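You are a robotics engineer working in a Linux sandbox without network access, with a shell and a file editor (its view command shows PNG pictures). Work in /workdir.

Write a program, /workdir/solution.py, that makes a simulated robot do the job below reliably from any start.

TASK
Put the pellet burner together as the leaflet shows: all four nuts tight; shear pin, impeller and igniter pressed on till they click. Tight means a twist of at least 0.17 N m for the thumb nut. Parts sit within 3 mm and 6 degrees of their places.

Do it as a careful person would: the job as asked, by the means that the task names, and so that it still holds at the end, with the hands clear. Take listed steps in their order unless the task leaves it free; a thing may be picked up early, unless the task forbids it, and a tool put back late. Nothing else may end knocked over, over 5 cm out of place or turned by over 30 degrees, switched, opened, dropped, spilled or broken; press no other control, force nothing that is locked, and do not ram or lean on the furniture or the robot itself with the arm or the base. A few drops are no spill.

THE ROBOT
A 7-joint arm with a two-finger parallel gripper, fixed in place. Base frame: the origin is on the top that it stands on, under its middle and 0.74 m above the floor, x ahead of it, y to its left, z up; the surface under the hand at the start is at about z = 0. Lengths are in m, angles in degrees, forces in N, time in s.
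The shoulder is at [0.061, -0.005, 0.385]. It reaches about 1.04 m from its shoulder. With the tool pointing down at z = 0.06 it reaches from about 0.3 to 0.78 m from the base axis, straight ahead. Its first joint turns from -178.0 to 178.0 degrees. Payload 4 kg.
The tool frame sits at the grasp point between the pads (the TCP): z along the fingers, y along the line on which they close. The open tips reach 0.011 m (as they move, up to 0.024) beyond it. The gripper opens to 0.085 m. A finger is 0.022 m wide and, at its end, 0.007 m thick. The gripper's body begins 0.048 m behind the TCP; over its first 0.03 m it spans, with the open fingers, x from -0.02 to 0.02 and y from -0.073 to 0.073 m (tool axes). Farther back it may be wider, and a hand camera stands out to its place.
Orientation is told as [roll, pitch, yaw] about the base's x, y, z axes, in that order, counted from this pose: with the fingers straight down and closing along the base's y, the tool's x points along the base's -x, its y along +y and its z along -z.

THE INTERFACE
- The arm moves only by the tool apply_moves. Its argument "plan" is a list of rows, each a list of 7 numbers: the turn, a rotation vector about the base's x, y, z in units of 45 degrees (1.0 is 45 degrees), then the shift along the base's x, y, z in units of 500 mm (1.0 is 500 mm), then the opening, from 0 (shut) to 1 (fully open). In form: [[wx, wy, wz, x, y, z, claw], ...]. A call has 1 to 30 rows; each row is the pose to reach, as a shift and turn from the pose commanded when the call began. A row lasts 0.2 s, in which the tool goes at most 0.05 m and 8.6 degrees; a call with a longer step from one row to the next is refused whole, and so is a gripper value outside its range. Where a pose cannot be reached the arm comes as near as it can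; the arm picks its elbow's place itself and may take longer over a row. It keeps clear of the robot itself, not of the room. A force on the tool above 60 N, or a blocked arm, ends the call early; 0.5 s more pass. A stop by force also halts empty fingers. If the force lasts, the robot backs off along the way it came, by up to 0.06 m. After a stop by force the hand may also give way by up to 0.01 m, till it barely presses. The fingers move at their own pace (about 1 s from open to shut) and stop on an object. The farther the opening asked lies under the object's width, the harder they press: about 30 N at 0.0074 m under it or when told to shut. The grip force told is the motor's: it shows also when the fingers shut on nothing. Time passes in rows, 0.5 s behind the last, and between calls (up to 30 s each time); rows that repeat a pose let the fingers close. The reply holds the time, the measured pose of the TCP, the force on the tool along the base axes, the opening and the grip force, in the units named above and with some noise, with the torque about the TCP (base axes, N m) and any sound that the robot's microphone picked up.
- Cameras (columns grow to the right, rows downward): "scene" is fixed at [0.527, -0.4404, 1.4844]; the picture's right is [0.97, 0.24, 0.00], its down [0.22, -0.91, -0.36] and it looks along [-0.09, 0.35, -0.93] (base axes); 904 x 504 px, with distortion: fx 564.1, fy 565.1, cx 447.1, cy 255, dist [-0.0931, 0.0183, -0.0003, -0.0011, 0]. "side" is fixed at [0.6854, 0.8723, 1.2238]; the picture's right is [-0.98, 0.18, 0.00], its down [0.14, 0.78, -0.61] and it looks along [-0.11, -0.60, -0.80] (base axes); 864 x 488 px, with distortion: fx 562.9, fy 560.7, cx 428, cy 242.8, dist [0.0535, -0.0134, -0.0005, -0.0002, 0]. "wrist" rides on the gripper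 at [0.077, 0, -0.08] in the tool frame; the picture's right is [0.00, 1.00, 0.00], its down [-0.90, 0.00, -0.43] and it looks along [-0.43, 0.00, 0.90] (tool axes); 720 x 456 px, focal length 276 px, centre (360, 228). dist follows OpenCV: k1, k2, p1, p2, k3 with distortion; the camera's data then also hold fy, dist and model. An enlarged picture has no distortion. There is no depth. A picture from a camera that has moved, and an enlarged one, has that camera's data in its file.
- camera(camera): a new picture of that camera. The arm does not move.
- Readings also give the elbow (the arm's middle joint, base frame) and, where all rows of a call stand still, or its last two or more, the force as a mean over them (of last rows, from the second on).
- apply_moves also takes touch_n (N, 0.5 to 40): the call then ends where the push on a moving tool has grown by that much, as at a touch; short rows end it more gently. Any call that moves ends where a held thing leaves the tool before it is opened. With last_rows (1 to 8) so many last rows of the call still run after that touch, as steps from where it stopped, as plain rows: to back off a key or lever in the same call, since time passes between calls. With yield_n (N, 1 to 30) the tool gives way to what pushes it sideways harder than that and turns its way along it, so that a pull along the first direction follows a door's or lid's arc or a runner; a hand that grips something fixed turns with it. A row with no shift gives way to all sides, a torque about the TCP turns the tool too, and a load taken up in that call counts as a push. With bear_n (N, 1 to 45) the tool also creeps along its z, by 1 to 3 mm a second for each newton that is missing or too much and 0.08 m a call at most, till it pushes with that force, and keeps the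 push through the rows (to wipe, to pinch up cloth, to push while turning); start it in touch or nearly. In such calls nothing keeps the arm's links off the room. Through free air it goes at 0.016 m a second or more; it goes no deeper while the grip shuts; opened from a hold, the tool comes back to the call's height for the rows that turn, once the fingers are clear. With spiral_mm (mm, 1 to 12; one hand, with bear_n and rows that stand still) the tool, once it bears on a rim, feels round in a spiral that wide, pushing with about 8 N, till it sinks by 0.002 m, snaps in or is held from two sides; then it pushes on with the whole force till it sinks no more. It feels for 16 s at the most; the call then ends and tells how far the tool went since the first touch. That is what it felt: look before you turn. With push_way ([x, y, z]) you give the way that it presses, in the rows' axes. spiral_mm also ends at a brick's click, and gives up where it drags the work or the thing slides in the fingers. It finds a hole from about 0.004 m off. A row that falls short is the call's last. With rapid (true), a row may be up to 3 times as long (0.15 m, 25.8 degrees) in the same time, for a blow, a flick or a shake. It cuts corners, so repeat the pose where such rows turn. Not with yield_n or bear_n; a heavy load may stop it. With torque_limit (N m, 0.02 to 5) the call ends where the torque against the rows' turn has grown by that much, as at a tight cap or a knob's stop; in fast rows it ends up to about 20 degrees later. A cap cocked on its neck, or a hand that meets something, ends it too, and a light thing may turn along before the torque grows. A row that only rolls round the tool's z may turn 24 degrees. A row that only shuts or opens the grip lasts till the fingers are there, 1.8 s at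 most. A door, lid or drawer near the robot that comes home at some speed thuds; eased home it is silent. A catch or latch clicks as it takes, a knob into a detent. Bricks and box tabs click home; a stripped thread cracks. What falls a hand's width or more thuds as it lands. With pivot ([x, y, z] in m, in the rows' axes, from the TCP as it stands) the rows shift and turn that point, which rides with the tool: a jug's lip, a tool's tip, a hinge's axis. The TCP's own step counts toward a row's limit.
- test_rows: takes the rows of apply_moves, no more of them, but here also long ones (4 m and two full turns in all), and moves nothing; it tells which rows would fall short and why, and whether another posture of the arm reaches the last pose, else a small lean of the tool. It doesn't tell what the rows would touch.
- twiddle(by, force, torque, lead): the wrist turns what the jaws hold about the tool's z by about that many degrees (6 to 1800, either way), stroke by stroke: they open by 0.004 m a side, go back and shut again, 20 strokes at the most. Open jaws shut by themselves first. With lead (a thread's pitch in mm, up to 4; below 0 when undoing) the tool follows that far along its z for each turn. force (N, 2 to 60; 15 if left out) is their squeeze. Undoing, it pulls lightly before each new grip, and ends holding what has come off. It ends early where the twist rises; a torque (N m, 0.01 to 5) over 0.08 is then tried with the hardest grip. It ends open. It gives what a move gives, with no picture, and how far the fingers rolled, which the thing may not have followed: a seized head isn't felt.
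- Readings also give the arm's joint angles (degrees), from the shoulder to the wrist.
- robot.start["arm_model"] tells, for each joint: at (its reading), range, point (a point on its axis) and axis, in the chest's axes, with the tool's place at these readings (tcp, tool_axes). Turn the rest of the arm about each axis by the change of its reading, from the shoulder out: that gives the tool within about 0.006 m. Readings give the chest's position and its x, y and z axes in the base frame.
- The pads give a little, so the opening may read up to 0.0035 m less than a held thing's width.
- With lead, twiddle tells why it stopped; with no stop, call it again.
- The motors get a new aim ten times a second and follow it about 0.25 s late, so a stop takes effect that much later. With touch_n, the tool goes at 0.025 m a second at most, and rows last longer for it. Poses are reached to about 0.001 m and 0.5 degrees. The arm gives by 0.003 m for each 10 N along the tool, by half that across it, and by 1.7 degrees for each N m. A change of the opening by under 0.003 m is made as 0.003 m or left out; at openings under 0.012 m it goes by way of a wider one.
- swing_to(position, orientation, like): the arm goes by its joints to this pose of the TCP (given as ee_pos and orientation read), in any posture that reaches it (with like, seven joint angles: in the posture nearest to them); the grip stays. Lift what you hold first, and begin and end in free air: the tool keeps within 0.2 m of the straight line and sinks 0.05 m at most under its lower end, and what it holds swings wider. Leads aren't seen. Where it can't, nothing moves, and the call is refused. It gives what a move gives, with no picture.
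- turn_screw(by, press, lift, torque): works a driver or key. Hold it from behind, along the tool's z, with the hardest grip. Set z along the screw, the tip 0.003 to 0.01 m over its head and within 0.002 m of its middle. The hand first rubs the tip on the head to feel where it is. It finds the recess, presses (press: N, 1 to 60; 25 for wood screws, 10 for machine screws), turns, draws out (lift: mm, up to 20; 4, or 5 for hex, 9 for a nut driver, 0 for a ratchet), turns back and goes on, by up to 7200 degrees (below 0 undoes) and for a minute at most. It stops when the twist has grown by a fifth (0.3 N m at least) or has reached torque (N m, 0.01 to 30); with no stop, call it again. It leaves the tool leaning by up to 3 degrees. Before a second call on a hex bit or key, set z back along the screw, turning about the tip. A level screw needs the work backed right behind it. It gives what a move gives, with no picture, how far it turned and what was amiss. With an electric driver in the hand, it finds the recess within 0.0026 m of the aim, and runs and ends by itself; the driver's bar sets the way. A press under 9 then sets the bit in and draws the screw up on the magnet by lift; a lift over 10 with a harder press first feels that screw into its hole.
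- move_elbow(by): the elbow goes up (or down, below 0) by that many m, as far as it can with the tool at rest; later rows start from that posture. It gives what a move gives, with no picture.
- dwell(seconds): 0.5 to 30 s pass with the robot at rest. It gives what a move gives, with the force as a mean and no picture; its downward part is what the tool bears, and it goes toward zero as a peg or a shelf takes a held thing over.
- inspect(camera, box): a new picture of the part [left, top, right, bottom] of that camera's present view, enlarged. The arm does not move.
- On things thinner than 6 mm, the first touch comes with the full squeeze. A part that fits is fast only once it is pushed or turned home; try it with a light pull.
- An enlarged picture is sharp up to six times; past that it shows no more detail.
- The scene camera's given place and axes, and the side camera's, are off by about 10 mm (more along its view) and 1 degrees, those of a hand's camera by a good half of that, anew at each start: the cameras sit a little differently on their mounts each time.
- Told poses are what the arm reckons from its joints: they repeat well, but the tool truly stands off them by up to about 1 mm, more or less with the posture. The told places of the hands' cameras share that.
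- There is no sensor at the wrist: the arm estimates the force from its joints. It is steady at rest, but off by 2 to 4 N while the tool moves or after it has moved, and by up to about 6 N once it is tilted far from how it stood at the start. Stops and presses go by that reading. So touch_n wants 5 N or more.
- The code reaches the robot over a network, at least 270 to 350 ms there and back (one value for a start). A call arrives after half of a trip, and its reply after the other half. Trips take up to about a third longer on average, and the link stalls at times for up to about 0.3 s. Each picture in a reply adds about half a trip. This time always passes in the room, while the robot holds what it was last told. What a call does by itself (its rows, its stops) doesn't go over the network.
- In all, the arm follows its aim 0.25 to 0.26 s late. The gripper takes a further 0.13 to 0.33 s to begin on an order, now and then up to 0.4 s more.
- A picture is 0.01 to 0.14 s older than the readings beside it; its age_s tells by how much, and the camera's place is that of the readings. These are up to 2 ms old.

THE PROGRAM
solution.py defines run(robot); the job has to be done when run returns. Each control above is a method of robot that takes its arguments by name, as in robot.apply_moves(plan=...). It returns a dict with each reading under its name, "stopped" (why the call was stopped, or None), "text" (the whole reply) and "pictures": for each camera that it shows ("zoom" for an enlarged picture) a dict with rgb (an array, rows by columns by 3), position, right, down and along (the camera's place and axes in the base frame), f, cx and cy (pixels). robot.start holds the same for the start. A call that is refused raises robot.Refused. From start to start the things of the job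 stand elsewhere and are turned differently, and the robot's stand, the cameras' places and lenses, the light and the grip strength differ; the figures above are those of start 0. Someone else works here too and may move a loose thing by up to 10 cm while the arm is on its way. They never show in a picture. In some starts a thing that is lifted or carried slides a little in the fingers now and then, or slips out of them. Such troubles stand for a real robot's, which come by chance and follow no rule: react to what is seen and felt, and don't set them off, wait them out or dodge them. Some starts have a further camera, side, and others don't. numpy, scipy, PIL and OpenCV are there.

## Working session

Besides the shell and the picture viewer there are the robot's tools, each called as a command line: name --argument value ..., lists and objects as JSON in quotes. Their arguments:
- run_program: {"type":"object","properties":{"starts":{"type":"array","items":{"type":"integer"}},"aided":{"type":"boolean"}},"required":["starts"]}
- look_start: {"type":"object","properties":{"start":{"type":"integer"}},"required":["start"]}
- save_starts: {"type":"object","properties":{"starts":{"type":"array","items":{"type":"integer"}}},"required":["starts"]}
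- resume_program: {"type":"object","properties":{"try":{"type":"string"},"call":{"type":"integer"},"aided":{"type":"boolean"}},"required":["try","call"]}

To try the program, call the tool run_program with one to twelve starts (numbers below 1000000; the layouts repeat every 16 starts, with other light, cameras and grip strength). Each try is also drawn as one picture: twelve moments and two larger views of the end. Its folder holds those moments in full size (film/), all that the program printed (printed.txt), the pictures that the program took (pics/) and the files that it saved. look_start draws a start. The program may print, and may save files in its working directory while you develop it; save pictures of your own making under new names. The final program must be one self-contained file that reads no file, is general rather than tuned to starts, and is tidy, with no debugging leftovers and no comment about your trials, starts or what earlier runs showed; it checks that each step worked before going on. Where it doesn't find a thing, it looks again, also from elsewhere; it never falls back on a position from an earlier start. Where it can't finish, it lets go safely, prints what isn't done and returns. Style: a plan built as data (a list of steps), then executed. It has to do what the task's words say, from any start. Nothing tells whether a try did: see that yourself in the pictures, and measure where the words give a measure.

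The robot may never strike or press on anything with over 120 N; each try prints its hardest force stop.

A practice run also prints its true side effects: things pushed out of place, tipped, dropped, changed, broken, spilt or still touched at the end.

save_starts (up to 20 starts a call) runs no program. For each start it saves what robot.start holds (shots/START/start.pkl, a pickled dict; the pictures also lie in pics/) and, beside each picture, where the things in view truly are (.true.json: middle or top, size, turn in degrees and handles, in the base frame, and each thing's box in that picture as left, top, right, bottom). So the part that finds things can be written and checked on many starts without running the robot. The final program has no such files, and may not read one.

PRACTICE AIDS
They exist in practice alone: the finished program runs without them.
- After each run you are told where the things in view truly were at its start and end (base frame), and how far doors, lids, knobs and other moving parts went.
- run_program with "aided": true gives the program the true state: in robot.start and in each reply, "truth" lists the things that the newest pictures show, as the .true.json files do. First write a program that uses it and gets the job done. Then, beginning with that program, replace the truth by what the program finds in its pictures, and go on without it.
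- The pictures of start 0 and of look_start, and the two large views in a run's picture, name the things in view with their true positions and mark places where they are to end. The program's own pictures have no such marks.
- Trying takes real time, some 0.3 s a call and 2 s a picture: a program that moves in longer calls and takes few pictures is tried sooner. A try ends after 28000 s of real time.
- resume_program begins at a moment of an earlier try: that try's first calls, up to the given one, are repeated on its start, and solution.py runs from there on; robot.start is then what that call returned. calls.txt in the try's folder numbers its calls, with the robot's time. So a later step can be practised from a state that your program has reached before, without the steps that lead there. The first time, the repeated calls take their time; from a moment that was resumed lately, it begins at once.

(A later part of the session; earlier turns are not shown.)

```bash
cd /workdir; awk '/== pin/{f=1} f' runs/014_start0/log.txt | cut -c1-330 | head -120
```

```text
[167 310s] choose == pin hold (1.1 1.4 45.2 | [-0. -5.] -130.0) w 18 cost 0.4 open 32 cpu 11
[168 324s]    . apply_moves 1  p [530.9 125.  189.3] F [0. 1. 0.] Mz -0.10 w 34.9 g 0 q [14 38  0 95  0 47  0]  
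[169 327s]    . swing_to   p [ 413.8 -178.2  188.9] F [1. 1. 1.] Mz 0.11 w 34.9 g 0 q [-27  31   0 111   0  41   2]  
[170 330s]    . swing_to   p [ 167.6 -277.3  188.6] F [ 2. -1.  1.] Mz 0.00 w 34.9 g 0 q [-68  24   1 127  -1  35   4]  
[171 331s]    . apply_moves 1  p [ 167.9 -276.8  177.9] F [-1. -0.  2.] Mz 0.22 w 34.9 g 0 q [-68  25   1 127  -1  32   4]  
[172 332s]    . apply_moves 1  p [ 167.8 -277.1  142.5] F [-1.  2.  2.] Mz 0.04 w 34.9 g 0 q [-68  31   1 129  -1  25   4]  
[173 334s]    . apply_moves 1  p [ 167.8 -277.2  142.9] F [-1.  1.  2.] Mz 0.06 w 32.0 g 0 q [-68  31   1 129  -1  25   4]  mean force: [-0.62, 1.43, 1.63]
[174 334s] refit pin 1.33 (165.4 -270.8 37.5 | [ 0.1 -0.2] -116.2) d[ 0.24 -0.27 -0.03] r[-0.06 -0.04 -0.36] vs-truth [ 0.43  1.25 -1.22] yaw -0 tilt 0 
[175 335s]    . apply_moves 1  p [ 167.6 -276.2  127.8] F [-0.  0.  2.] Mz 0.14 w 32.0 g 0 q [-68  33   1 130  -2  22   4]  
[176 338s]    . apply_moves 10 {'touch_n': 6.0} p [ 166.  -272.8   82.9] F [-2.  2.  2.] Mz 0.12 w 32.0 g 0 q [-68  41   1 131  -2  13   4]  
[177 339s]    . apply_moves 1  p [ 166.1 -273.    82.8] F [-2.  2.  2.] Mz 0.11 w 17.6 g 30 q [-68  41   1 131  -2  13   4]  mean force: [-2.42, 1.61, 2.42]
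[178 342s]    . apply_moves 11 {'touch_n': 16.0} p [ 166.  -273.2  136. ] F [-0.  1.  2.] Mz -0.15 w 17.6 g 30 q [-68  32   2 130  -2  23   4]  
[179 342s] gauge d[-0.95 -0.14 -0.14] r[-0.14 -0.64  0.01] m [0.64 0.7 ] vs-truth [ 0.24  2.12 -0.38] yaw -0 tilt 0 
[180 345s]    . apply_moves 2  p [ 165.8 -272.6  210.8] F [0. 1. 2.] Mz -0.07 w 17.6 g 30 q [-67  20   3 126  -1  38   4]  
[181 348s]    . swing_to   p [ 391.8 -173.6  211.5] F [-1. -0.  2.] Mz -0.10 w 17.6 g 30 q [-27  27   0 112   2  45  15]  
[182 351s]    . swing_to   p [498.7 102.5 209.7] F [-2. -1.  4.] Mz 0.09 w 17.6 g 30 q [13 35 -1 98  3 51 28]  
[183 352s]    . apply_moves 1  p [498.2 102.6 173.5] F [ 0. -1.  1.] Mz 0.12 w 17.6 g 30 q [ 14  38  -1 100   4  46  27]  
[184 354s]    . apply_moves 1 {'touch_n': 9.0} p [498.1 102.2 138.3] F [-0.  1.  2.] Mz 0.29 w 17.6 g 30 q [ 14  42  -1 101   4  41  27]  
[185 354s] gauge d[ 0.17 -0.06  0.02] r[ 0.06  0.22 -0.02] m [0.73 0.4 ] vs-truth [-1.02  0.26 -0.9 ] yaw -0 tilt 0 
[186 354s] sight_seat d[0.28 0.21 0.17] r[0.   0.   0.25] mouth [-0.35  0.67] m [0.77 0.23] 
[187 356s]    . apply_moves 1  p [498.3 102.  132.4] F [0. 0. 1.] Mz 0.18 w 17.6 g 30 q [ 14  43  -1 101   4  40  27]  
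[188 358s]    . apply_moves 1  p [497.6 103.  132.8] F [-0. -0.  2.] Mz 0.14 w 17.6 g 30 q [ 14  43  -1 101   4  40  27]  
[189 358s]    . apply_moves 1  p [497.6 102.9 132.7] F [-0. -0.  2.] Mz 0.14 w 17.6 g 30 q [ 14  43  -1 101   4  40  27]  
[190 359s]    . apply_moves 1  p [497.6 102.9 132.7] F [-0. -0.  2.] Mz 0.13 w 17.6 g 30 q [ 14  43  -1 101   4  40  27]  
[191 361s]    . apply_moves 4 {'touch_n': 6.0} p [498.1 103.1 120.6] F [ 0. -0.  2.] Mz 0.20 w 17.6 g 30 q [ 14  44  -1 101   4  39  27]  
[191 361s] sink by 11.8 -> 8.6 off [-0.13  1.11] 
[192 362s]    . apply_moves 1  p [498.4 102.3 120.8] F [1. 0. 2.] Mz 0.23 w 17.6 g 30 q [ 14  44  -1 101   4  39  27]  
[193 364s]    . apply_moves 4 {'touch_n': 6.0} p [498.5 102.1 118. ] F [ 0. -1.  3.] Mz 0.10 w 17.6 g 29 q [ 14  44  -1 101   5  38  27] STOP stopped in row 4: touch
[193 364s] sink by 11.3 -> 6.0 off [0.27 0.11] 
[194 381s]    . apply_moves 2 {'bear_n': 8, 'spiral_mm': 3, 'push_way': [0, 0, -1]} p [493.6  97.4 112.1] F [ 4. -1.  9.] Mz 0.14 w 17.6 g 30 q [ 14  44   0 104   5  36  26]  mean force: [0.47, 0.91, 8.74] | the tool went since the first touch: [-0.0049, -0.0048, -0.0057]
[195 382s]    . apply_moves 1 {'touch_n': 6.0} p [493.8  97.8 112.3] F [-0.  0.  2.] Mz 0.15 w 17.6 g 29 q [ 14  44   0 103   5  36  26] STOP stopped in row 1: touch
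[195 382s] sink by 2.6 -> 0.3 off [-3.83 -4.45] 
[196 384s]    . apply_moves 1  p [493.4  97.9 111.2] F [-1. -0.  2.] Mz 0.18 w 27.2 g 0 q [ 14  44   0 103   5  36  26]  mean force: [-0.74, 0.01, 1.93]
[197 385s]    . apply_moves 2  p [493.9  99.1 132.3] F [1. 2. 1.] Mz -0.03 w 27.2 g 0 q [ 14  42  -1 103   5  38  26]  
[198 385s] check sits pin 0.92 (-102.8 -16.7 7.9 | [0.1 0.1] 129.8) d[ 0.39 -0.36  1.28] r[ 0.09  0.12 -0.  ] vs-truth [ 0.36 -0.3  -3.86] yaw -0 tilt 0 
[199 386s]    . apply_moves 1  p [494.6 100.  147.1] F [-0.  1.  2.] Mz 0.09 w 27.2 g 0 q [ 14  40  -1 102   5  41  26]  
[200 387s]    . apply_moves 1  p [496.2 100.  130.3] F [ 1. -0.  2.] Mz 0.21 w 27.2 g 0 q [ 11  41  -2 106   3  34  27]  
[201 389s]    . apply_moves 1  p [496.4  99.8 130.7] F [ 2. -0.  2.] Mz 0.18 w 0.0 g 22 q [ 11  41  -2 106   3  34  27]  mean force: [1.66, -0.41, 2.11]
[202 392s]    . apply_moves 13 {'touch_n': 18} p [497.4  99.6 125.4] F [1. 2. 5.] Mz 0.07 w 0.0 g 20 q [ 11  42  -2 106   3  33  27] STOP stopped in row 12: touch
[203 396s]    . apply_moves 12 {'touch_n': 28} p [497.4  99.3 119.8] F [-7. -4. 29.] Mz 0.21 w 0.0 g 20 q [ 11  42  -2 106   3  32  27]  heard: snap
[204 396s]    . apply_moves 1  p [495.6 101.4 124.6] F [-1.  0.  1.] Mz -0.01 w 0.0 g 22 q [ 11  42  -3 106   3  32  27]  
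[205 398s]    . apply_moves 1  p [495.7 101.6 125. ] F [-1.  0.  0.] Mz -0.01 w 34.9 g 0 q [ 11  42  -3 106   3  32  27]  mean force: [-0.97, 0.35, 0.59]
[207 400s]    . apply_moves 2  p [496.1 101.6 190.9] F [ 0. -1.  0.] Mz -0.01 w 34.9 g 0 q [ 10  34  -4 104   3  42  28]  
[208 406s]    . swing_to   p [486.1  66.4 197.2] F [ 0. -0.  1.] Mz -0.10 w 34.9 g 0 q [-11  32  -3 115 -42  37 117]  
[209 406s]    . apply_moves 1  p [487.2  66.4 197. ] F [ 0. -1.  2.] Mz -0.02 w 34.9 g 0 q [-12  32  -3 115 -43  36 118]  
[210 406s] check sits pin 1.30 (-103.1 -17.2 6.6 | [-0.2  0.2] 129.8) d[ 0.3   0.19 -0.02] r[-0.15  0.18 -0.  ] vs-truth [ 0.28  0.31 -1.15] yaw -0 tilt 1 
[210 406s] choose == cover hold (-34.2 2.5 66.3 | [ -0. -30.] -90.0) w 32 cost 4.0 open 46 cpu 4
[211 424s]    . swing_to   p [852.8  20.4 131.3] F [-1.  0.  2.] Mz -0.07 w 34.9 g 0 q [  -4   66    1   55  -28   35 -130]  
[212 425s]    . apply_moves 1  p [853.7  20.3 118.5] F [-1.  1.  0.] Mz -0.19 w 34.9 g 0 q [  -4   67    1   55  -28   34 -130]  
[213 427s]    . apply_moves 1  p [853.4  20.5 118.1] F [-1.  1.  0.] Mz -0.23 w 46.1 g 0 q [  -4   67    1   55  -28   34 -129]  mean force: [-0.89, 0.62, 0.16]
[214 427s] refit cover 0.96 (867.9 64.5 -0.3 | [-0.4  0.1] 116.3) d[-0.52 -1.33 -0.39] r[0.11 0.11 0.05] vs-truth [-0.28 -0.55 -0.87] yaw 0 tilt 0 
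[215 428s]    . apply_moves 1  p [859.1  22.2 105.1] F [-0. -0.  0.] Mz -0.20 w 46.1 g 0 q [  -4   69    1   53  -29   34 -130]  
[216 431s]    . apply_moves 10 {'touch_n': 6.0} p [879.9  32.6  65.9] F [-0. -0.  2.] Mz -0.03 w 46.1 g 0 q [  -2   76    2   44  -28   37 -132]  
[217 433s]    . apply_moves 1  p [879.9  32.3  66.1] F [-0. -0.  2.] Mz -0.03 w 32.0 g 30 q [  -2   76    2   44  -28   37 -132]  mean force: [-0.39, -0.52, 1.84]
[218 436s]    . apply_moves 11 {'touch_n': 16.0} p [880.2  32.1 119.1] F [-1.  1.  0.] Mz -0.35 w 32.0 g 30 q [  -2   71    4   44  -28   41 -134]  
[219 436s] gauge d[-0.77 -0.39  0.63] r[ 0.2  -0.59  0.1 ] m [0.77 0.91] vs-truth [ 0.44  0.31 -0.03] yaw 0 tilt 0 
[220 439s]    . apply_moves 3  p [880.   32.4 231. ] F [ 0. -1.  1.] Mz 0.05 w 32.0 g 30 q [  -1   63    7   41  -26   52 -139]  
[221 445s]    . swing_to   p [441.3  41.4 231. ] F [ 2.  1. -2.] Mz 0.09 w 32.0 g 30 q [ -9  39  -1  94 -18  72 -28]  
[222 447s]    . apply_moves 1  p [441.1  42.2 202.2] F [-1.  1. -1.] Mz -0.01 w 32.0 g 29 q [ -8  41  -1  95 -18  68 -27]  
[223 449s]    . apply_moves 1 {'touch_n': 9.0} p [440.2  42.5 167. ] F [ 0. -0.  0.] Mz 0.16 w 32.0 g 30 q [ -8  45  -1  96 -18  64 -26]  
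[224 449s] gauge d[ 0.31 -0.02 -0.27] r[ 0.08  0.74 -0.14] m [0.84 0.91] vs-truth [ 0.35  0.11 -0.12] yaw 0 tilt 1 
[225 449s] sight_seat d[1.06 0.52 0.46] r[0.   0.   0.04] mouth [0. 0.] m [0.74 0.25] 
[226 451s]    . apply_moves 1  p [442.9  42.6 161.5] F [ 1. -0.  0.] Mz 0.21 w 32.0 g 30 q [ -8  46  -1  96 -18  64 -26]  
[227 452s]    . apply_moves 1  p [442.6  42.6 161.7] F [ 1. -0.  0.] Mz 0.21 w 32.0 g 30 q [ -8  46  -1  96 -18  64 -26]  
[228 453s]    . apply_moves 1  p [441.3  42.2 161.5] F [ 1. -1. -1.] Mz 0.11 w 32.0 g 30 q [ -8  46  -1  96 -18  64 -25]  
[229 454s]    . apply_moves 1  p [442.8  41.6 161.1] F [ 0. -1.  0.] Mz 0.01 w 32.0 g 30 q [ -9  46  -1  96 -18  64 -25]  
[230 458s]    . apply_moves 13 {'touch_n': 6.0} p [442.4  42.  126.7] F [ 1. -0.  1.] Mz 0.23 w 32.0 g 30 q [ -9  50  -1  96 -19  60 -24] STOP stopped in row 13: touch
[230 458s] sink by 37.5 -> 0.6 off [ 0.19 -0.37] 
[231 460s]    . apply_moves 1  p [442.5  42.  126.7] F [ 1. -0.  1.] Mz 0.21 w 42.2 g 0 q [ -9  50  -1  96 -19  60 -24]  mean force: [0.81, -0.14, 0.76]
[232 461s]    . apply_moves 2  p [449.3  35.  144. ] F [-1.  0. -1.] Mz -0.07 w 42.2 g 0 q [ -9  49  -1  94 -18  63 -24]  
[233 461s] check sits cover 0.97 (11.7 -17.1 0.1 | [-0.   0.3] 0.0) d[ 0.47 -0.03  0.12] r[ 0.28 -0.19  0.  ] vs-truth [ 1.15  0.37 -0.05] yaw 0 tilt 0 
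[233 461s] choose == igniter hold (1.5 1.8 78.9 | [-0. -8.] -130.0) w 17 cost 0.7 open 31 
[234 464s]    . apply_moves 1  p [448.9  35.1 160.1] F [ 0. -0.  1.] Mz 0.03 w 42.2 g 0 q [ -9  47  -1  94 -18  65 -25]  
[235 468s]    . swing_to   p [ 186.5 -244.6  160.2] F [-0. -3.  2.] Mz -0.01 w 42.2 g 0 q [-62  28   1 130  -2  30  -1]  
[236 469s]    . apply_moves 1  p [ 185.6 -243.6  145. ] F [-1. -1.  2.] Mz 0.06 w 42.2 g 0 q [-63  30   1 130  -2  28   0]  
[237 470s]    . apply_moves 1  p [ 185.7 -243.9  145.3] F [-1. -0.  2.] Mz 0.01 w 31.4 g 0 q [-63  30   1 130  -2  27   0]  mean force: [-1.24, -0.34, 2.38]
[238 470s] refit igniter 1.22 (182.9 -234.5 7.2 | [ 0.2 -0.2] -115.0) d[ 0.29  0.12 -0.3 ] r[-0.09 -0.08  0.84] vs-truth [-0.13  1.66 -0.62] yaw -0 tilt 0 
[239 472s]    . apply_moves 1  p [ 186.3 -242.2  130. ] F [-2. -1.  3.] Mz 0.16 w 31.4 g 0 q [-62  33   1 131  -2  24   0]  
[240 474s]    . apply_moves 9 {'touch_n': 6.0} p [ 183.2 -236.4   85.8] F [-2. -0.  3.] Mz 0.21 w 31.4 g 0 q [-63  40   0 133  -2  14   0]  
[241 476s]    . apply_moves 1  p [ 183.4 -236.5   85.8] F [-2.  0.  3.] Mz 0.20 w 16.6 g 30 q [-63  40   0 133  -2  14   0]  mean force: [-1.52, -0.11, 2.7]
[242 479s]    . apply_moves 11 {'touch_n': 16.0} p [ 183.2 -237.   139.5] F [ 0.  0. -1.] Mz -0.15 w 16.6 g 30 q [-62  31   1 132  -2  25   0]  
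[243 479s] gauge d[-0.36  0.09 -0.27] r[-0.27 -0.03  0.14] m [0.66 0.72] vs-truth [-0.18  1.94 -0.1 ] yaw 0 tilt 0 
[244 481s]    . apply_moves 1  p [ 182.8 -236.7  183.4] F [2. 1. 2.] Mz -0.07 w 16.6 g 30 q [-62  23   2 130  -2  35   0]  
[245 484s]    . swing_to   p [ 346.8 -116.5  183.1] F [ 1. -2.  1.] Mz 0.03 w 16.6 g 30 q [-23  27   0 122  -1  39  -1]  
[246 486s]    . apply_moves 1 {'touch_n': 9.0} p [ 346.4 -117.5  147.8] F [ 0. -1.  1.] Mz 0.09 w 16.6 g 30 q [-23  32   0 124  -1  32  -1]  
[247 486s] gauge d[-0.04  0.02 -0.14] r[-0.   -0.21  0.05] m [0.67 0.72] vs-truth [-0.96  1.2  -0.61] yaw 0 tilt 0 
[248 486s] sight_seat d[-0.67  0.86  0.04] r[ 0.  0. -0.] mouth [0. 0.] m [0.81 0.19] 
[249 488s]    . apply_moves 1  p [ 345.8 -116.9  141.9] F [-0. -1.  1.] Mz 0.17 w 16.6 g 30 q [-23  33   0 124  -1  31  -1]  
[250 489s]    . apply_moves 1  p [ 345.8 -116.7  142.1] F [-0. -2.  1.] Mz 0.18 w 16.6 g 30 q [-23  33   0 124  -1  31  -1]  
[251 490s]    . apply_moves 1  p [ 345.8 -116.7  142. ] F [-0. -1.  1.] Mz 0.18 w 16.6 g 29 q [-23  33   0 124  -1  31  -1]  
[252 491s]    . apply_moves 1  p [ 345.6 -115.5  141.8] F [ 0. -2.  2.] Mz 0.14 w 16.6 g 30 q [-23  33   0 124  -1  31  -1]  
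[253 495s]    . apply_moves 18 {'touch_n': 6.0} p [ 345.4 -115.6   91.2] F [-1. -1.  3.] Mz 0.19 w 16.6 g 29 q [-23  41   0 125  -2  22   0] STOP stopped in row 18: touch
[253 495s] sink by 53.4 -> 0.3 off [-0.59  0.43] 
[254 497s]    . apply_moves 1  p [ 345.8 -115.8   91.2] F [-1. -2.  2.] Mz 0.13 w 27.5 g 0 q [-23  41   0 125  -2  22   0]  mean force: [-1.07, -1.73, 2.08]
[255 498s]    . apply_moves 2  p [ 348.2 -117.   110.8] F [-0. -0.  1.] Mz -0.08 w 27.5 g 0 q [-23  38   0 125  -2  25   0]  
[256 498s] check sits igniter 1.19 (158.6 27.0 -47.3 | [ 0.2 -0.3] 60.1) d[-0.48  0.58  0.68] r[-0.17 -0.29  0.  ] vs-truth [-1.09  1.24  0.35] yaw 0 tilt 0 
[257 500s]    . apply_moves 1  p [ 350.  -117.7  126.5] F [ 2. -2. -0.] Mz -0.24 w 27.5 g 0 q [-23  36   0 124  -2  28   0]  
[258 501s]    . apply_moves 2  p [ 343.3 -114.2  122.2] F [ 0. -1. -0.] Mz -0.05 w 27.5 g 0 q [-22  33   0 133   0  14   1]  
[259 502s]    . apply_moves 1  p [ 343.3 -114.1  122.5] F [ 1. -1. -0.] Mz -0.01 w 0.0 g 24 q [-22  33   0 133   0  14   1]  mean force: [1.42, -1.26, -0.4]
[260 506s]    . apply_moves 13 {'touch_n': 18} p [ 344.1 -114.3  112.3] F [1. 1. 2.] Mz 0.10 w 0.0 g 25 q [-22  35   0 133   0  12   1] STOP heard: snap | stopped in row 13: touch
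[261 507s]    . apply_moves 1  p [ 342.8 -113.9  129.2] F [ 1. -0.  2.] Mz -0.21 w 0.0 g 24 q [-22  32   0 133   0  15   1]  
[262 509s]    . apply_moves 1  p [ 343.1 -113.7  129.3] F [2. 0. 2.] Mz -0.20 w 34.9 g 0 q [-22  32   0 133   0  15   0]  mean force: [1.52, -0.06, 1.48]
[263 509s] check sits igniter 1.35 (158.7 27.9 -49.1 | [ 0.8 -0.6] 59.9) d[ 0.16 -0.19 -1.14] r[-0.36 -0.89 -0.  ] vs-truth [ 0.15  0.6  -0.47] yaw 0 tilt 0 
[263 509s] choose == spreader hold (-1.4 -3.9 51.4 | [ -0. -16.] 70.0) w 55 cost 1.3 open 69 cpu 2
[264 513s]    . apply_moves 1  p [ 343.4 -113.8  161.2] F [-2. -0.  0.] Mz -0.04 w 34.9 g 0 q [-22  26   0 132   0  22   0]  
[265 516s]    . swing_to   p [ 159.5 -251.1  157.7] F [2. 1. 1.] Mz 0.06 w 34.9 g 0 q [-68  28   1 130  -1  30   0]  
[266 519s]    . swing_to   p [ -40.  -211.9  160.8] F [-0. -3.  0.] Mz 0.00 w 34.9 g 0 q [-114   30    3  129   -2   38    0]  
[267 520s]    . apply_moves 1  p [ -39.3 -213.1  141.9] F [1. 0. 2.] Mz 0.06 w 34.9 g 0 q [-113   33    3  130   -2   34    0]  
[268 521s]    . apply_moves 1  p [ -39.4 -212.4  107.5] F [-1. -0.  1.] Mz 0.00 w 34.9 g 0 q [-113   39    3  130   -3   27    0]  
[269 522s]    . apply_moves 1  p [ -39.5 -212.5  107.7] F [-1. -0.  1.] Mz 0.01 w 68.8 g 0 q [-113   39    3  131   -3   27    0]  mean force: [-1.26, -0.46, 1.19]
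[270 522s] refit spreader 1.04 (-29.8 -192.6 -0.7 | [0.3 0.7] -11.5) d[ 1.36 -0.05  0.63] r[-0.26  0.06 -3.63] vs-truth [ 1.4   1.24 -0.71] yaw 0 tilt 0 
[271 524s]    . apply_moves 1  p [ -38.2 -208.4   93.6] F [-2. -1.  1.] Mz 0.03 w 68.8 g 0 q [-115   41    2  132   -5   24    0]  
[272 527s]    . apply_moves 10 {'touch_n': 6.0} p [ -31.4 -197.3   51. ] F [-0. -1.  2.] Mz 0.08 w 68.8 g 0 q [-115   49    1  134   -6   14    1]  
[273 529s]    . apply_moves 1  p [ -31.4 -197.2   50.9] F [-0. -0.  1.] Mz 0.06 w 0.0 g 24 q [-115   49    1  134   -6   14    1]  mean force: [-0.22, -0.47, 1.21]
[274 531s]    . apply_moves 1  p [ -31.5 -197.3   50.8] F [-0. -0.  1.] Mz 0.07 w 68.8 g 0 q [-115   49    1  134   -6   14    1]  mean force: [-0.22, -0.43, 1.17]
[275 532s]    . apply_moves 2  p [ -40.3 -211.5  108.6] F [-2. -0.  1.] Mz -0.17 w 68.8 g 0 q [-115   38    2  131   -3   27   -2]  
[275 532s] PRINT spreader: the fingers did not close on the spreader
[275 532s] choose == spreader hold (-1.4 -3.9 51.4 | [ -0. -16.] 70.0) w 55 cost 1.3 open 69 cpu 3
[276 536s]    . apply_moves 1  p [ -40.3 -211.5  108.4] F [-2. -0.  1.] Mz -0.17 w 68.8 g 0 q [-115   38    2  131   -3   27   -2]  
[277 536s]    . apply_moves 1  p [ -40.3 -211.5  108.4] F [-2. -0.  1.] Mz -0.18 w 68.8 g 0 q [-115   38    2  131   -3   27   -2]  mean force: [-1.53, -0.45, 0.91]
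```

```bash
cd /workdir; awk '/== auger/{f=1} f' runs/014_start3/log.txt | cut -c1-300 | grep -v "^\[[0-9]* [0-9]*s\]    \. \(swing\|camera\|inspect\)" | head -110
```

```text
[149 247s] choose == auger hold (95.0 0.0 31.0 | [0. 0.] -68.0) w 26 cost 1.1 open 40 cpu 4
[150 253s]    . apply_moves 2  p [280.7 -47.3 186.3] F [1. 0. 1.] Mz 0.05 w 59.5 g 0 q [-29  22   8 138 -33  37 -24]  
[152 260s]    . apply_moves 2  p [ 472.4 -541.9  138.1] F [0. 2. 1.] Mz 0.14 w 59.5 g 0 q [-51  68   1  39   2  75  72]  
[153 261s]    . apply_moves 1  p [ 471.4 -542.8  103.6] F [0. 1. 1.] Mz 0.01 w 59.5 g 0 q [-51  71   1  40   2  71  72]  
[154 264s]    . apply_moves 1  p [ 472.1 -541.7  103.5] F [0. 1. 1.] Mz -0.03 w 40.4 g 0 q [-51  71   1  40   2  71  72]  mean force: [0.43, 1.42, 0.85]
[155 264s] refit auger 1.32 (468.1 -448.4 14.1 | [ 0.  -0.1] -93.1) d[ 0.25 -1.12  3.14] r[ 0.17 -3.47 -1.87] vs-truth [-1.21  0.44  0.31] yaw -0 tilt 0 
[156 265s]    . apply_moves 1  p [ 464.3 -542.9   91.1] F [1. 2. 0.] Mz 0.05 w 40.4 g 0 q [-54  69  -1  47   1  64  72]  
[157 268s]    . apply_moves 10 {'touch_n': 6.0} p [ 464.  -543.7   44.8] F [1. 2. 2.] Mz -0.01 w 40.4 g 0 q [-54  73  -1  46   1  60  72]  
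[158 270s]    . apply_moves 1  p [ 463.8 -543.5   45.4] F [1. 2. 2.] Mz 0.07 w 25.6 g 34 q [-54  73  -1  46   1  60  72]  mean force: [0.95, 1.71, 1.84]
[159 273s]    . apply_moves 11 {'touch_n': 16.0} p [ 464.  -543.3   98.2] F [ 0.  0. -1.] Mz 0.00 w 25.6 g 34 q [-54  68  -1  47   1  65  72]  
[160 273s] gauge d[1.54 0.45 0.47] r[-0.01  0.27  0.9 ] m [0.67 0.83] vs-truth [-0.68  0.93  0.62] yaw 0 tilt 0 
[161 275s]    . apply_moves 3  p [ 463.2 -543.2  202.4] F [ 0.  2. -0.] Mz -0.01 w 25.6 g 35 q [-54  62  -1  42   1  76  72]  
[163 281s]    . apply_moves 1  p [ 281.3 -174.4  168.4] F [1. 2. 1.] Mz 0.08 w 25.6 g 35 q [-38  24   0 135   1  22  60]  
[164 283s]    . apply_moves 1 {'touch_n': 9.0} p [ 281.7 -173.9  133.8] F [1. 2. 1.] Mz 0.08 w 25.6 g 35 q [-38  30   0 137   1  14  60]  
[165 283s] gauge d[-0.02 -0.01  0.14] r[-0.06  0.08 -0.04] m [0.65 0.83] vs-truth [-0.44  0.09  0.59] yaw 0 tilt 1 
[166 283s] sight_seat d[-0.42  0.98 -0.03] r[ 0.   0.  -0.1] mouth [0. 0.] m [0.73 0.46] 
[167 286s]    . apply_moves 1  p [ 281.2 -172.3  128.6] F [1. 3. 1.] Mz 0.06 w 25.6 g 34 q [-38  31   0 137   1  12  60]  
[168 287s]    . apply_moves 1  p [ 281.3 -172.5  128.2] F [0. 3. 1.] Mz 0.08 w 25.6 g 35 q [-38  31   0 137   1  12  60]  
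[169 289s]    . apply_moves 8 {'touch_n': 6.0} p [ 281.  -172.5  110.4] F [-0.  3. -0.] Mz 0.12 w 25.6 g 35 q [-38  35   0 138   1   8  60] STOP stopped in row 8: touch
[169 289s] sink by 21.5 -> 1.2 off [-0.61  0.25] 
[170 291s]    . apply_moves 1  p [ 281.4 -172.8  110.2] F [0. 2. 1.] Mz 0.08 w 36.0 g 0 q [-38  35   0 138   1   8  60]  mean force: [0.0, 2.18, 0.75]
[171 292s]    . apply_moves 2  p [ 281.2 -172.7  130. ] F [0. 1. 0.] Mz -0.03 w 36.0 g 0 q [-38  31   0 137   1  12  60]  
[172 292s] check sits auger 1.30 (-102.8 -16.8 18.9 | [-0.1 -0.1] 0.1) d[0.13 0.05 0.87] r[-0.12  0.09  0.  ] vs-truth [0.46 0.36 1.08] yaw 0 tilt 0 
[172 292s] choose == impeller hold (1.3 -1.1 36.2 | [-0. -5.] 140.0) w 16 cost 0.4 open 30 
[173 295s]    . apply_moves 1  p [ 280.7 -172.5  158.9] F [-1.  2.  1.] Mz 0.02 w 36.0 g 0 q [-38  25   0 136   1  19  60]  
[175 300s]    . apply_moves 1  p [458.6  15.4 131.7] F [1. 2. 0.] Mz 0.04 w 36.0 g 0 q [  2  39   0 110   0  36   1]  
[176 301s]    . apply_moves 1  p [458.5  15.6  96.8] F [-2.  2.  1.] Mz -0.01 w 36.0 g 0 q [  3  44   1 110   0  31   0]  
[177 302s]    . apply_moves 1  p [458.8  15.7  97.2] F [-1.  2.  1.] Mz 0.07 w 30.0 g 0 q [  3  44   1 110   0  31   0]  mean force: [-1.4, 2.29, 0.79]
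[178 302s] refit impeller 1.19 (451.3 15.8 0.5 | [-0.2 -0.1] 43.0) d[-0.01  0.71 -0.51] r[ 0.28 -0.17 -0.27] vs-truth [0.26 0.81 0.09] yaw 0 tilt 0 
[179 304s]    . apply_moves 1  p [457.6  15.5  81.9] F [1. 2. 0.] Mz -0.06 w 30.0 g 0 q [  2  46   0 111   0  28   1]  
[180 307s]    . apply_moves 10 {'touch_n': 6.0} p [453.9  15.4  36.9] F [0. 2. 2.] Mz 0.05 w 30.0 g 0 q [  2  52   0 111   0  22   1]  
[181 308s]    . apply_moves 1  p [453.7  15.4  36.8] F [0. 2. 2.] Mz 0.04 w 15.6 g 34 q [  2  52   0 111   0  22   1]  mean force: [0.14, 2.15, 2.01]
[182 311s]    . apply_moves 11 {'touch_n': 16.0} p [453.5  15.4  90.4] F [0. 2. 2.] Mz 0.11 w 15.6 g 34 q [  2  44   0 112   0  29   1]  
[183 311s] gauge d[-0.21 -0.1   0.29] r[ 0.07 -0.01  0.13] m [0.75 0.59] vs-truth [-0.08 -0.12  0.13] yaw -0 tilt 0 
[184 314s]    . apply_moves 3  p [453.   15.2 202. ] F [ 0.  2. -0.] Mz 0.00 w 15.6 g 35 q [  2  30   0 108   0  46   1]  
[186 318s]    . apply_moves 1 {'touch_n': 9.0} p [288.5 -35.1 179.3] F [1. 2. 2.] Mz -0.06 w 15.6 g 35 q [ -7  20   2 139  -1  26   0]  
[187 318s] gauge d[-0.11 -0.07  0.2 ] r[0.11 0.04 0.03] m [0.72 0.59] vs-truth [-0.3   0.53 -0.06] yaw -0 tilt 0 
[188 318s] sight_seat d[ 0.08 -0.74 -0.06] r[0.   0.   0.35] mouth [0. 0.] m [0.66 0.33] 
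[189 320s]    . apply_moves 1  p [289.4 -35.5 173.6] F [1. 2. 2.] Mz -0.01 w 15.6 g 35 q [ -7  21   2 139  -1  25   0]  
[190 321s]    . apply_moves 1  p [289.6 -35.5 173.8] F [1. 2. 2.] Mz -0.01 w 15.6 g 35 q [ -7  21   2 139  -1  25   0]  
[191 322s]    . apply_moves 1  p [288.9 -36.5 173.8] F [1. 2. 2.] Mz 0.04 w 15.6 g 35 q [ -7  21   2 139  -1  25   0]  
[192 323s]    . apply_moves 1  p [289.  -36.4 173.9] F [1. 2. 2.] Mz 0.04 w 15.6 g 35 q [ -7  21   2 139  -1  25   0]  
[193 325s]    . apply_moves 6 {'touch_n': 6.0} p [289.3 -35.8 160.5] F [1. 3. 3.] Mz 0.08 w 15.6 g 35 q [ -8  24   2 140  -1  22   0] STOP stopped in row 6: touch
[193 325s] sink by 17.4 -> 1.5 off [ 0.08 -0.03] 
[194 327s]    . apply_moves 1  p [289.2 -35.8 160.4] F [1. 2. 1.] Mz 0.10 w 26.4 g 0 q [ -8  24   2 140  -1  22   0]  mean force: [0.96, 2.61, 1.43]
[195 328s]    . apply_moves 2  p [290.9 -36.2 180.2] F [ 1.  2. -0.] Mz -0.06 w 26.4 g 0 q [ -8  20   2 138  -1  27   0]  
[196 328s] check sits impeller 1.15 (-145.3 -11.2 63.7 | [0.1 0.1] 120.3) d[0.18 0.1  1.35] r[-0.01  0.13 -0.  ] vs-truth [0.47 0.08 0.03] yaw 0 tilt 0 
[197 330s]    . apply_moves 1  p [292.7 -35.8 195.5] F [1. 2. 0.] Mz -0.05 w 26.4 g 0 q [ -7  17   2 137   0  31   0]  
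[198 330s]    . apply_moves 1  p [277.7 -34.1 177.7] F [0. 1. 1.] Mz 0.01 w 26.4 g 0 q [ -8  20   2 140  -1  26   1]  
[199 332s]    . apply_moves 1  p [278.5 -34.7 178.1] F [1. 1. 1.] Mz 0.05 w 0.0 g 26 q [ -8  20   1 140  -1  27   1]  mean force: [0.87, 1.37, 1.14]
[200 335s]    . apply_moves 13 {'touch_n': 18} p [278.6 -34.4 168.8] F [1. 2. 1.] Mz 0.09 w 0.0 g 25 q [ -8  22   1 140  -1  24   1] STOP heard: snap | stopped in row 12: touch
[201 336s]    . apply_moves 1  p [278.8 -34.2 185.4] F [-0.  2.  1.] Mz 0.04 w 0.0 g 26 q [ -8  19   1 139  -1  29   1]  
[202 338s]    . apply_moves 1  p [278.1 -34.  185.4] F [-1.  2.  1.] Mz 0.05 w 34.8 g 0 q [ -8  18   1 139  -1  29   1]  mean force: [-0.55, 1.78, 0.83]
[203 338s] check sits impeller 1.15 (-145.7 -10.8 62.3 | [-0.1 -0. ] 120.4) d[ 0.6   0.53 -0.01] r[-0.05 -0.06 -0.  ] vs-truth [-0.15  0.52 -0.32] yaw 0 tilt 0 
[203 338s] choose == pin hold (2.2 1.9 45.6 | [-0. -8.] -140.0) w 18 cost 0.7 open 32 cpu 3
[204 343s]    . apply_moves 1  p [278.3 -34.1 189.7] F [0. 1. 1.] Mz 0.00 w 34.8 g 0 q [ -8  18   1 139  -1  30   1]  
[207 350s]    . apply_moves 1  p [ 202.4 -632.6  178.5] F [1. 2. 1.] Mz 0.04 w 34.8 g 0 q [-77  66   2  37  -3  85  -3]  
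[208 352s]    . apply_moves 1  p [ 201.9 -633.9  143.9] F [0. 2. 2.] Mz 0.08 w 34.8 g 0 q [-77  68   2  38  -3  82  -3]  
[209 354s]    . apply_moves 1  p [ 202.  -633.8  143.5] F [0. 2. 2.] Mz 0.02 w 32.0 g 0 q [-77  68   2  38  -3  82  -2]  mean force: [0.32, 2.18, 1.73]
[210 354s] refit pin 1.28 (200.6 -622.1 37.7 | [0.4 0.2] -121.9) d[ 0.13 -0.25 -0.27] r[ 0.08 -0.06 -0.51] vs-truth [-0.49 -0.05 -1.09] yaw 0 tilt 0 
[211 356s]    . apply_moves 1  p [ 201.8 -631.7  127.4] F [0. 2. 1.] Mz 0.04 w 32.0 g 0 q [-77  69   2  40  -3  79  -3]  
[212 358s]    . apply_moves 9 {'touch_n': 6.0} p [ 201.5 -624.8   83.3] F [-1.  0.  1.] Mz -0.03 w 32.0 g 0 q [-77  71   2  44  -3  73  -3]  
[213 360s]    . apply_moves 1  p [ 201.6 -624.8   83.2] F [-1.  0.  1.] Mz -0.04 w 17.5 g 35 q [-77  71   2  44  -3  73  -3]  mean force: [-1.18, 0.32, 0.78]
[214 363s]    . apply_moves 11 {'touch_n': 16.0} p [ 201.2 -625.   135.9] F [0. 2. 0.] Mz -0.06 w 17.5 g 35 q [-77  67   2  43  -3  78  -3]  
[215 363s] gauge d[-2.7  -0.05  1.77] r[-0.28 -2.62  0.13] m [0.75 0.71] vs-truth [-0.43  2.1  -1.74] yaw 0 tilt 0 
[216 366s]    . apply_moves 2  p [ 201.3 -625.   212.3] F [0. 1. 1.] Mz -0.02 w 17.5 g 34 q [-77  63   3  38  -3  87  -3]  
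[218 372s]    . apply_moves 1  p [281.3 -81.  174. ] F [2. 1. 3.] Mz -0.01 w 17.5 g 34 q [-25  21   0 140  -9  23 -36]  
[219 374s]    . apply_moves 1 {'touch_n': 9.0} p [281.1 -80.7 138.9] F [ 1. -0.  2.] Mz 0.03 w 17.5 g 35 q [-27  28  -2 142 -11  14 -34]  
[220 374s] gauge d[-0.05  0.03 -0.12] r[-0.17 -0.26  0.06] m [0.66 0.71] vs-truth [-0.25  1.71 -1.77] yaw 0 tilt 3 
[221 374s] sight_seat d[-0.06  0.52  0.2 ] r[ 0.    0.   -0.58] mouth [-0.16  0.12] m [0.73 0.22] 
[222 376s]    . apply_moves 1  p [280.7 -82.  133.2] F [2. 1. 2.] Mz 0.03 w 17.5 g 35 q [-28  29  -3 142 -11  13 -34]  
[223 377s]    . apply_moves 1  p [281.2 -80.9 133.4] F [2. 2. 2.] Mz -0.03 w 17.5 g 35 q [-27  29  -3 142 -11  13 -34]  
[224 379s]    . apply_moves 4 {'touch_n': 6.0} p [281.6 -81.1 129.9] F [1. 2. 2.] Mz 0.10 w 17.5 g 34 q [-27  30  -3 142 -11  12 -34] STOP stopped in row 3: touch
[224 379s] sink by 11.3 -> 16.7 off [-0.18 -0.09] 
[225 386s]    . apply_moves 2 {'bear_n': 8, 'spiral_mm': 3, 'push_way': [0, 0, -1]} p [277.4 -80.3 117.3] F [1. 0. 4.] Mz -0.06 w 17.5 g 35 q [-29  33  -4 143 -12   8 -32] STOP mean force: [0.48, 1.76, 8.22] | the tool went since the first touch: [-0.0041, 0.0006, -0.0124] | stopped in row 2: it san
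[226 388s]    . apply_moves 2 {'touch_n': 6.0} p [277.3 -80.3 120.9] F [1. 1. 0.] Mz -0.09 w 17.5 g 35 q [-29  32  -4 143 -12   9 -32]  
[226 388s] sink by -4.8 -> 7.7 off [-4.36  0.92] 
[227 389s]    . apply_moves 1  p [280.4 -81.5 120.2] F [-2.  2.  1.] Mz 0.01 w 17.5 g 35 q [-29  32  -4 143 -12   9 -32]  
[228 390s]    . apply_moves 1  p [281.3 -81.2 120. ] F [-3.  1.  1.] Mz -0.03 w 17.5 g 35 q [-29  32  -4 143 -12   9 -33]  
[229 391s]    . apply_moves 4 {'touch_n': 6.0} p [281.4 -81.4 117.4] F [-1.  1.  2.] Mz 0.02 w 17.5 g 35 q [-29  33  -4 142 -12   8 -32] STOP stopped in row 4: touch
[229 391s] sink by 9.3 -> 4.2 off [-0.13 -0.3 ] 
[230 393s]    . apply_moves 1  p [282.4 -81.5 117.4] F [0. 1. 2.] Mz -0.04 w 28.3 g 0 q [-29  33  -4 142 -12   8 -32]  mean force: [0.01, 0.85, 2.14]
[231 394s]    . apply_moves 2  p [281.9 -82.5 137.9] F [0. 0. 0.] Mz 0.04 w 28.3 g 0 q [-28  28  -3 142 -12  14 -33]  
[232 394s] check sits pin 0.93 (-101.9 -15.7 10.5 | [-0.3 -0.2] -20.3) d[ 1.22 -0.37  4.07] r[-0.12  0.37 -0.  ] vs-truth [-0.18  3.02 -2.39] yaw -0 tilt 9 
[233 395s]    . apply_moves 1  p [282.7 -83.9 152.5] F [ 1.  1. -1.] Mz 0.03 w 28.3 g 0 q [-27  25  -1 141 -11  18 -33]  
[234 396s]    . apply_moves 1  p [283.  -84.5 190.1] F [-1. -0.  0.] Mz 0.00 w 28.3 g 0 q [-25  18   1 139  -9  27 -35]  
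[236 402s]    . apply_moves 1  p [273.5 -79.5 169.3] F [0. 2. 2.] Mz 0.01 w 28.3 g 0 q [-16  22   1 140   7  24  21]  
[237 403s]    . apply_moves 1  p [274.3 -80.1 136. ] F [ 0. -0.  5.] Mz 0.10 w 27.9 g 0 q [-15  29   2 141   8  15  20]  
[238 404s]    . apply_moves 1  p [274.1 -80.1 134.5] F [-0.  1.  1.] Mz 0.03 w 0.0 g 26 q [-15  29   2 142   8  15  20]  mean force: [-0.09, 0.56, 2.82]
[239 408s]    . apply_moves 15 {'touch_n': 18} p [275.2 -81.1 126. ] F [-0.  0.  5.] Mz -0.07 w 0.0 g 27 q [-16  31   2 142   8  12  21] STOP stopped in row 12: touch
[240 410s]    . apply_moves 12 {'touch_n': 28} p [275.2 -80.7 125.5] F [1. 1. 4.] Mz -0.03 w 0.0 g 27 q [-16  31   2 142   8  12  20] STOP stopped in row 10: touch
[241 413s]    . apply_moves 14 {'touch_n': 38} p [275.8 -80.9 124.9] F [ 1. -0.  6.] Mz -0.04 w 0.0 g 26 q [-17  31   1 141   8  13  21] STOP stopped in row 12: touch
[242 414s]    . apply_moves 1  p [273.2 -78.7 141.2] F [1. 3. 1.] Mz -0.01 w 0.0 g 26 q [-14  28   2 141   8  17  19]  
[243 416s]    . apply_moves 1  p [273.4 -79.8 141.6] F [0. 0. 2.] Mz -0.04 w 34.8 g 0 q [-14  28   2 141   8  17  19]  mean force: [0.51, 1.33, 1.67]
[243 416s] PRINT pin: the pin does not click
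[245 418s]    . apply_moves 2  p [272.6 -78.4 188.9] F [-1.  3.  2.] Mz -0.02 w 34.8 g 0 q [-16  18   0 138   6  30  21]  
[247 422s]    . apply_moves 1  p [293.3 -66.4 201.3] F [3. 2. 0.] Mz 0.00 w 34.8 g 0 q [-19  14  -3 139   1  26  55]  
[250 430s]    . apply_moves 1  p [283.9 -96.2 201.5] F [1. 1. 1.] Mz 0.07 w 34.8 g 0 q [-22  14   2 139  -1  27 -55]  
[252 430s] refit pin 0.72 (277.3 -76.8 69.0 | [-0.3 -0.3] -109.6) d[-2.65  0.36  0.19] r[-0.08 -0.11  0.44] vs-truth [-1.59  3.2  -3.76] yaw 0 tilt 13 
[252 430s] PRINT pin: the pin does not sit in its place
[252 430s] choose == pin hold (2.5 1.4 45.6 | [ 0. -8.] -150.0) w 18 cost 0.7 open 32 cpu 6
[253 438s]    . apply_moves 1  p [280.6 -87.9 174.2] F [1. 1. 2.] Mz 0.01 w 34.8 g 0 q [-36  22  -8 138  -7  26 -44]  
[254 440s]    . apply_moves 1  p [280.8 -88.1 174.1] F [1. 1. 2.] Mz 0.02 w 32.0 g 0 q [-36  22  -8 138  -7  26 -44]  mean force: [0.91, 1.09, 1.87]
[255 440s] refit pin 0.86 (277.5 -76.3 69.2 | [-0.2 -0.3] -109.3) d[0.22 0.51 0.17] r[-0.   -0.07  0.28] vs-truth [-1.38  3.71 -3.6 ] yaw -0 tilt 13 
[256 441s]    . apply_moves 1  p [280.  -85.9 159.3] F [1. 1. 2.] Mz 0.09 w 32.0 g 0 q [-35  25  -7 139  -7  22 -45]  
[257 444s]    . apply_moves 10 {'touch_n': 6.0} p [278.5 -80.  114.5] F [-0.  1.  2.] Mz -0.05 w 32.0 g 0 q [-34  34  -8 141  -8  10 -44]  
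[258 446s]    . apply_moves 1  p [278.8 -80.2 114.7] F [1. 2. 3.] Mz 0.01 w 17.5 g 35 q [-34  34  -8 141  -8  10 -44]  mean force: [0.18, 1.44, 2.48]
[259 449s]    . apply_moves 11 {'touch_n': 16.0} p [279.2 -79.6 167.7] F [ 0.  1. -1.] Mz -0.06 w 17.5 g 35 q [-34  23  -7 139  -8  24 -45]  
[260 449s] gauge d[19.82  6.91 -0.51] r[-9.86 16.71 -1.25] m [0.5  0.84] vs-truth [ -2.28 -14.16  -5.98] yaw 0 tilt 6 
[261 451s]    . apply_moves 2  p [278.8 -80.2 216.5] F [ 1.  1. -0.] Mz 0.02 w 17.5 g 35 q [-33  14  -6 136  -8  36 -46]  
```

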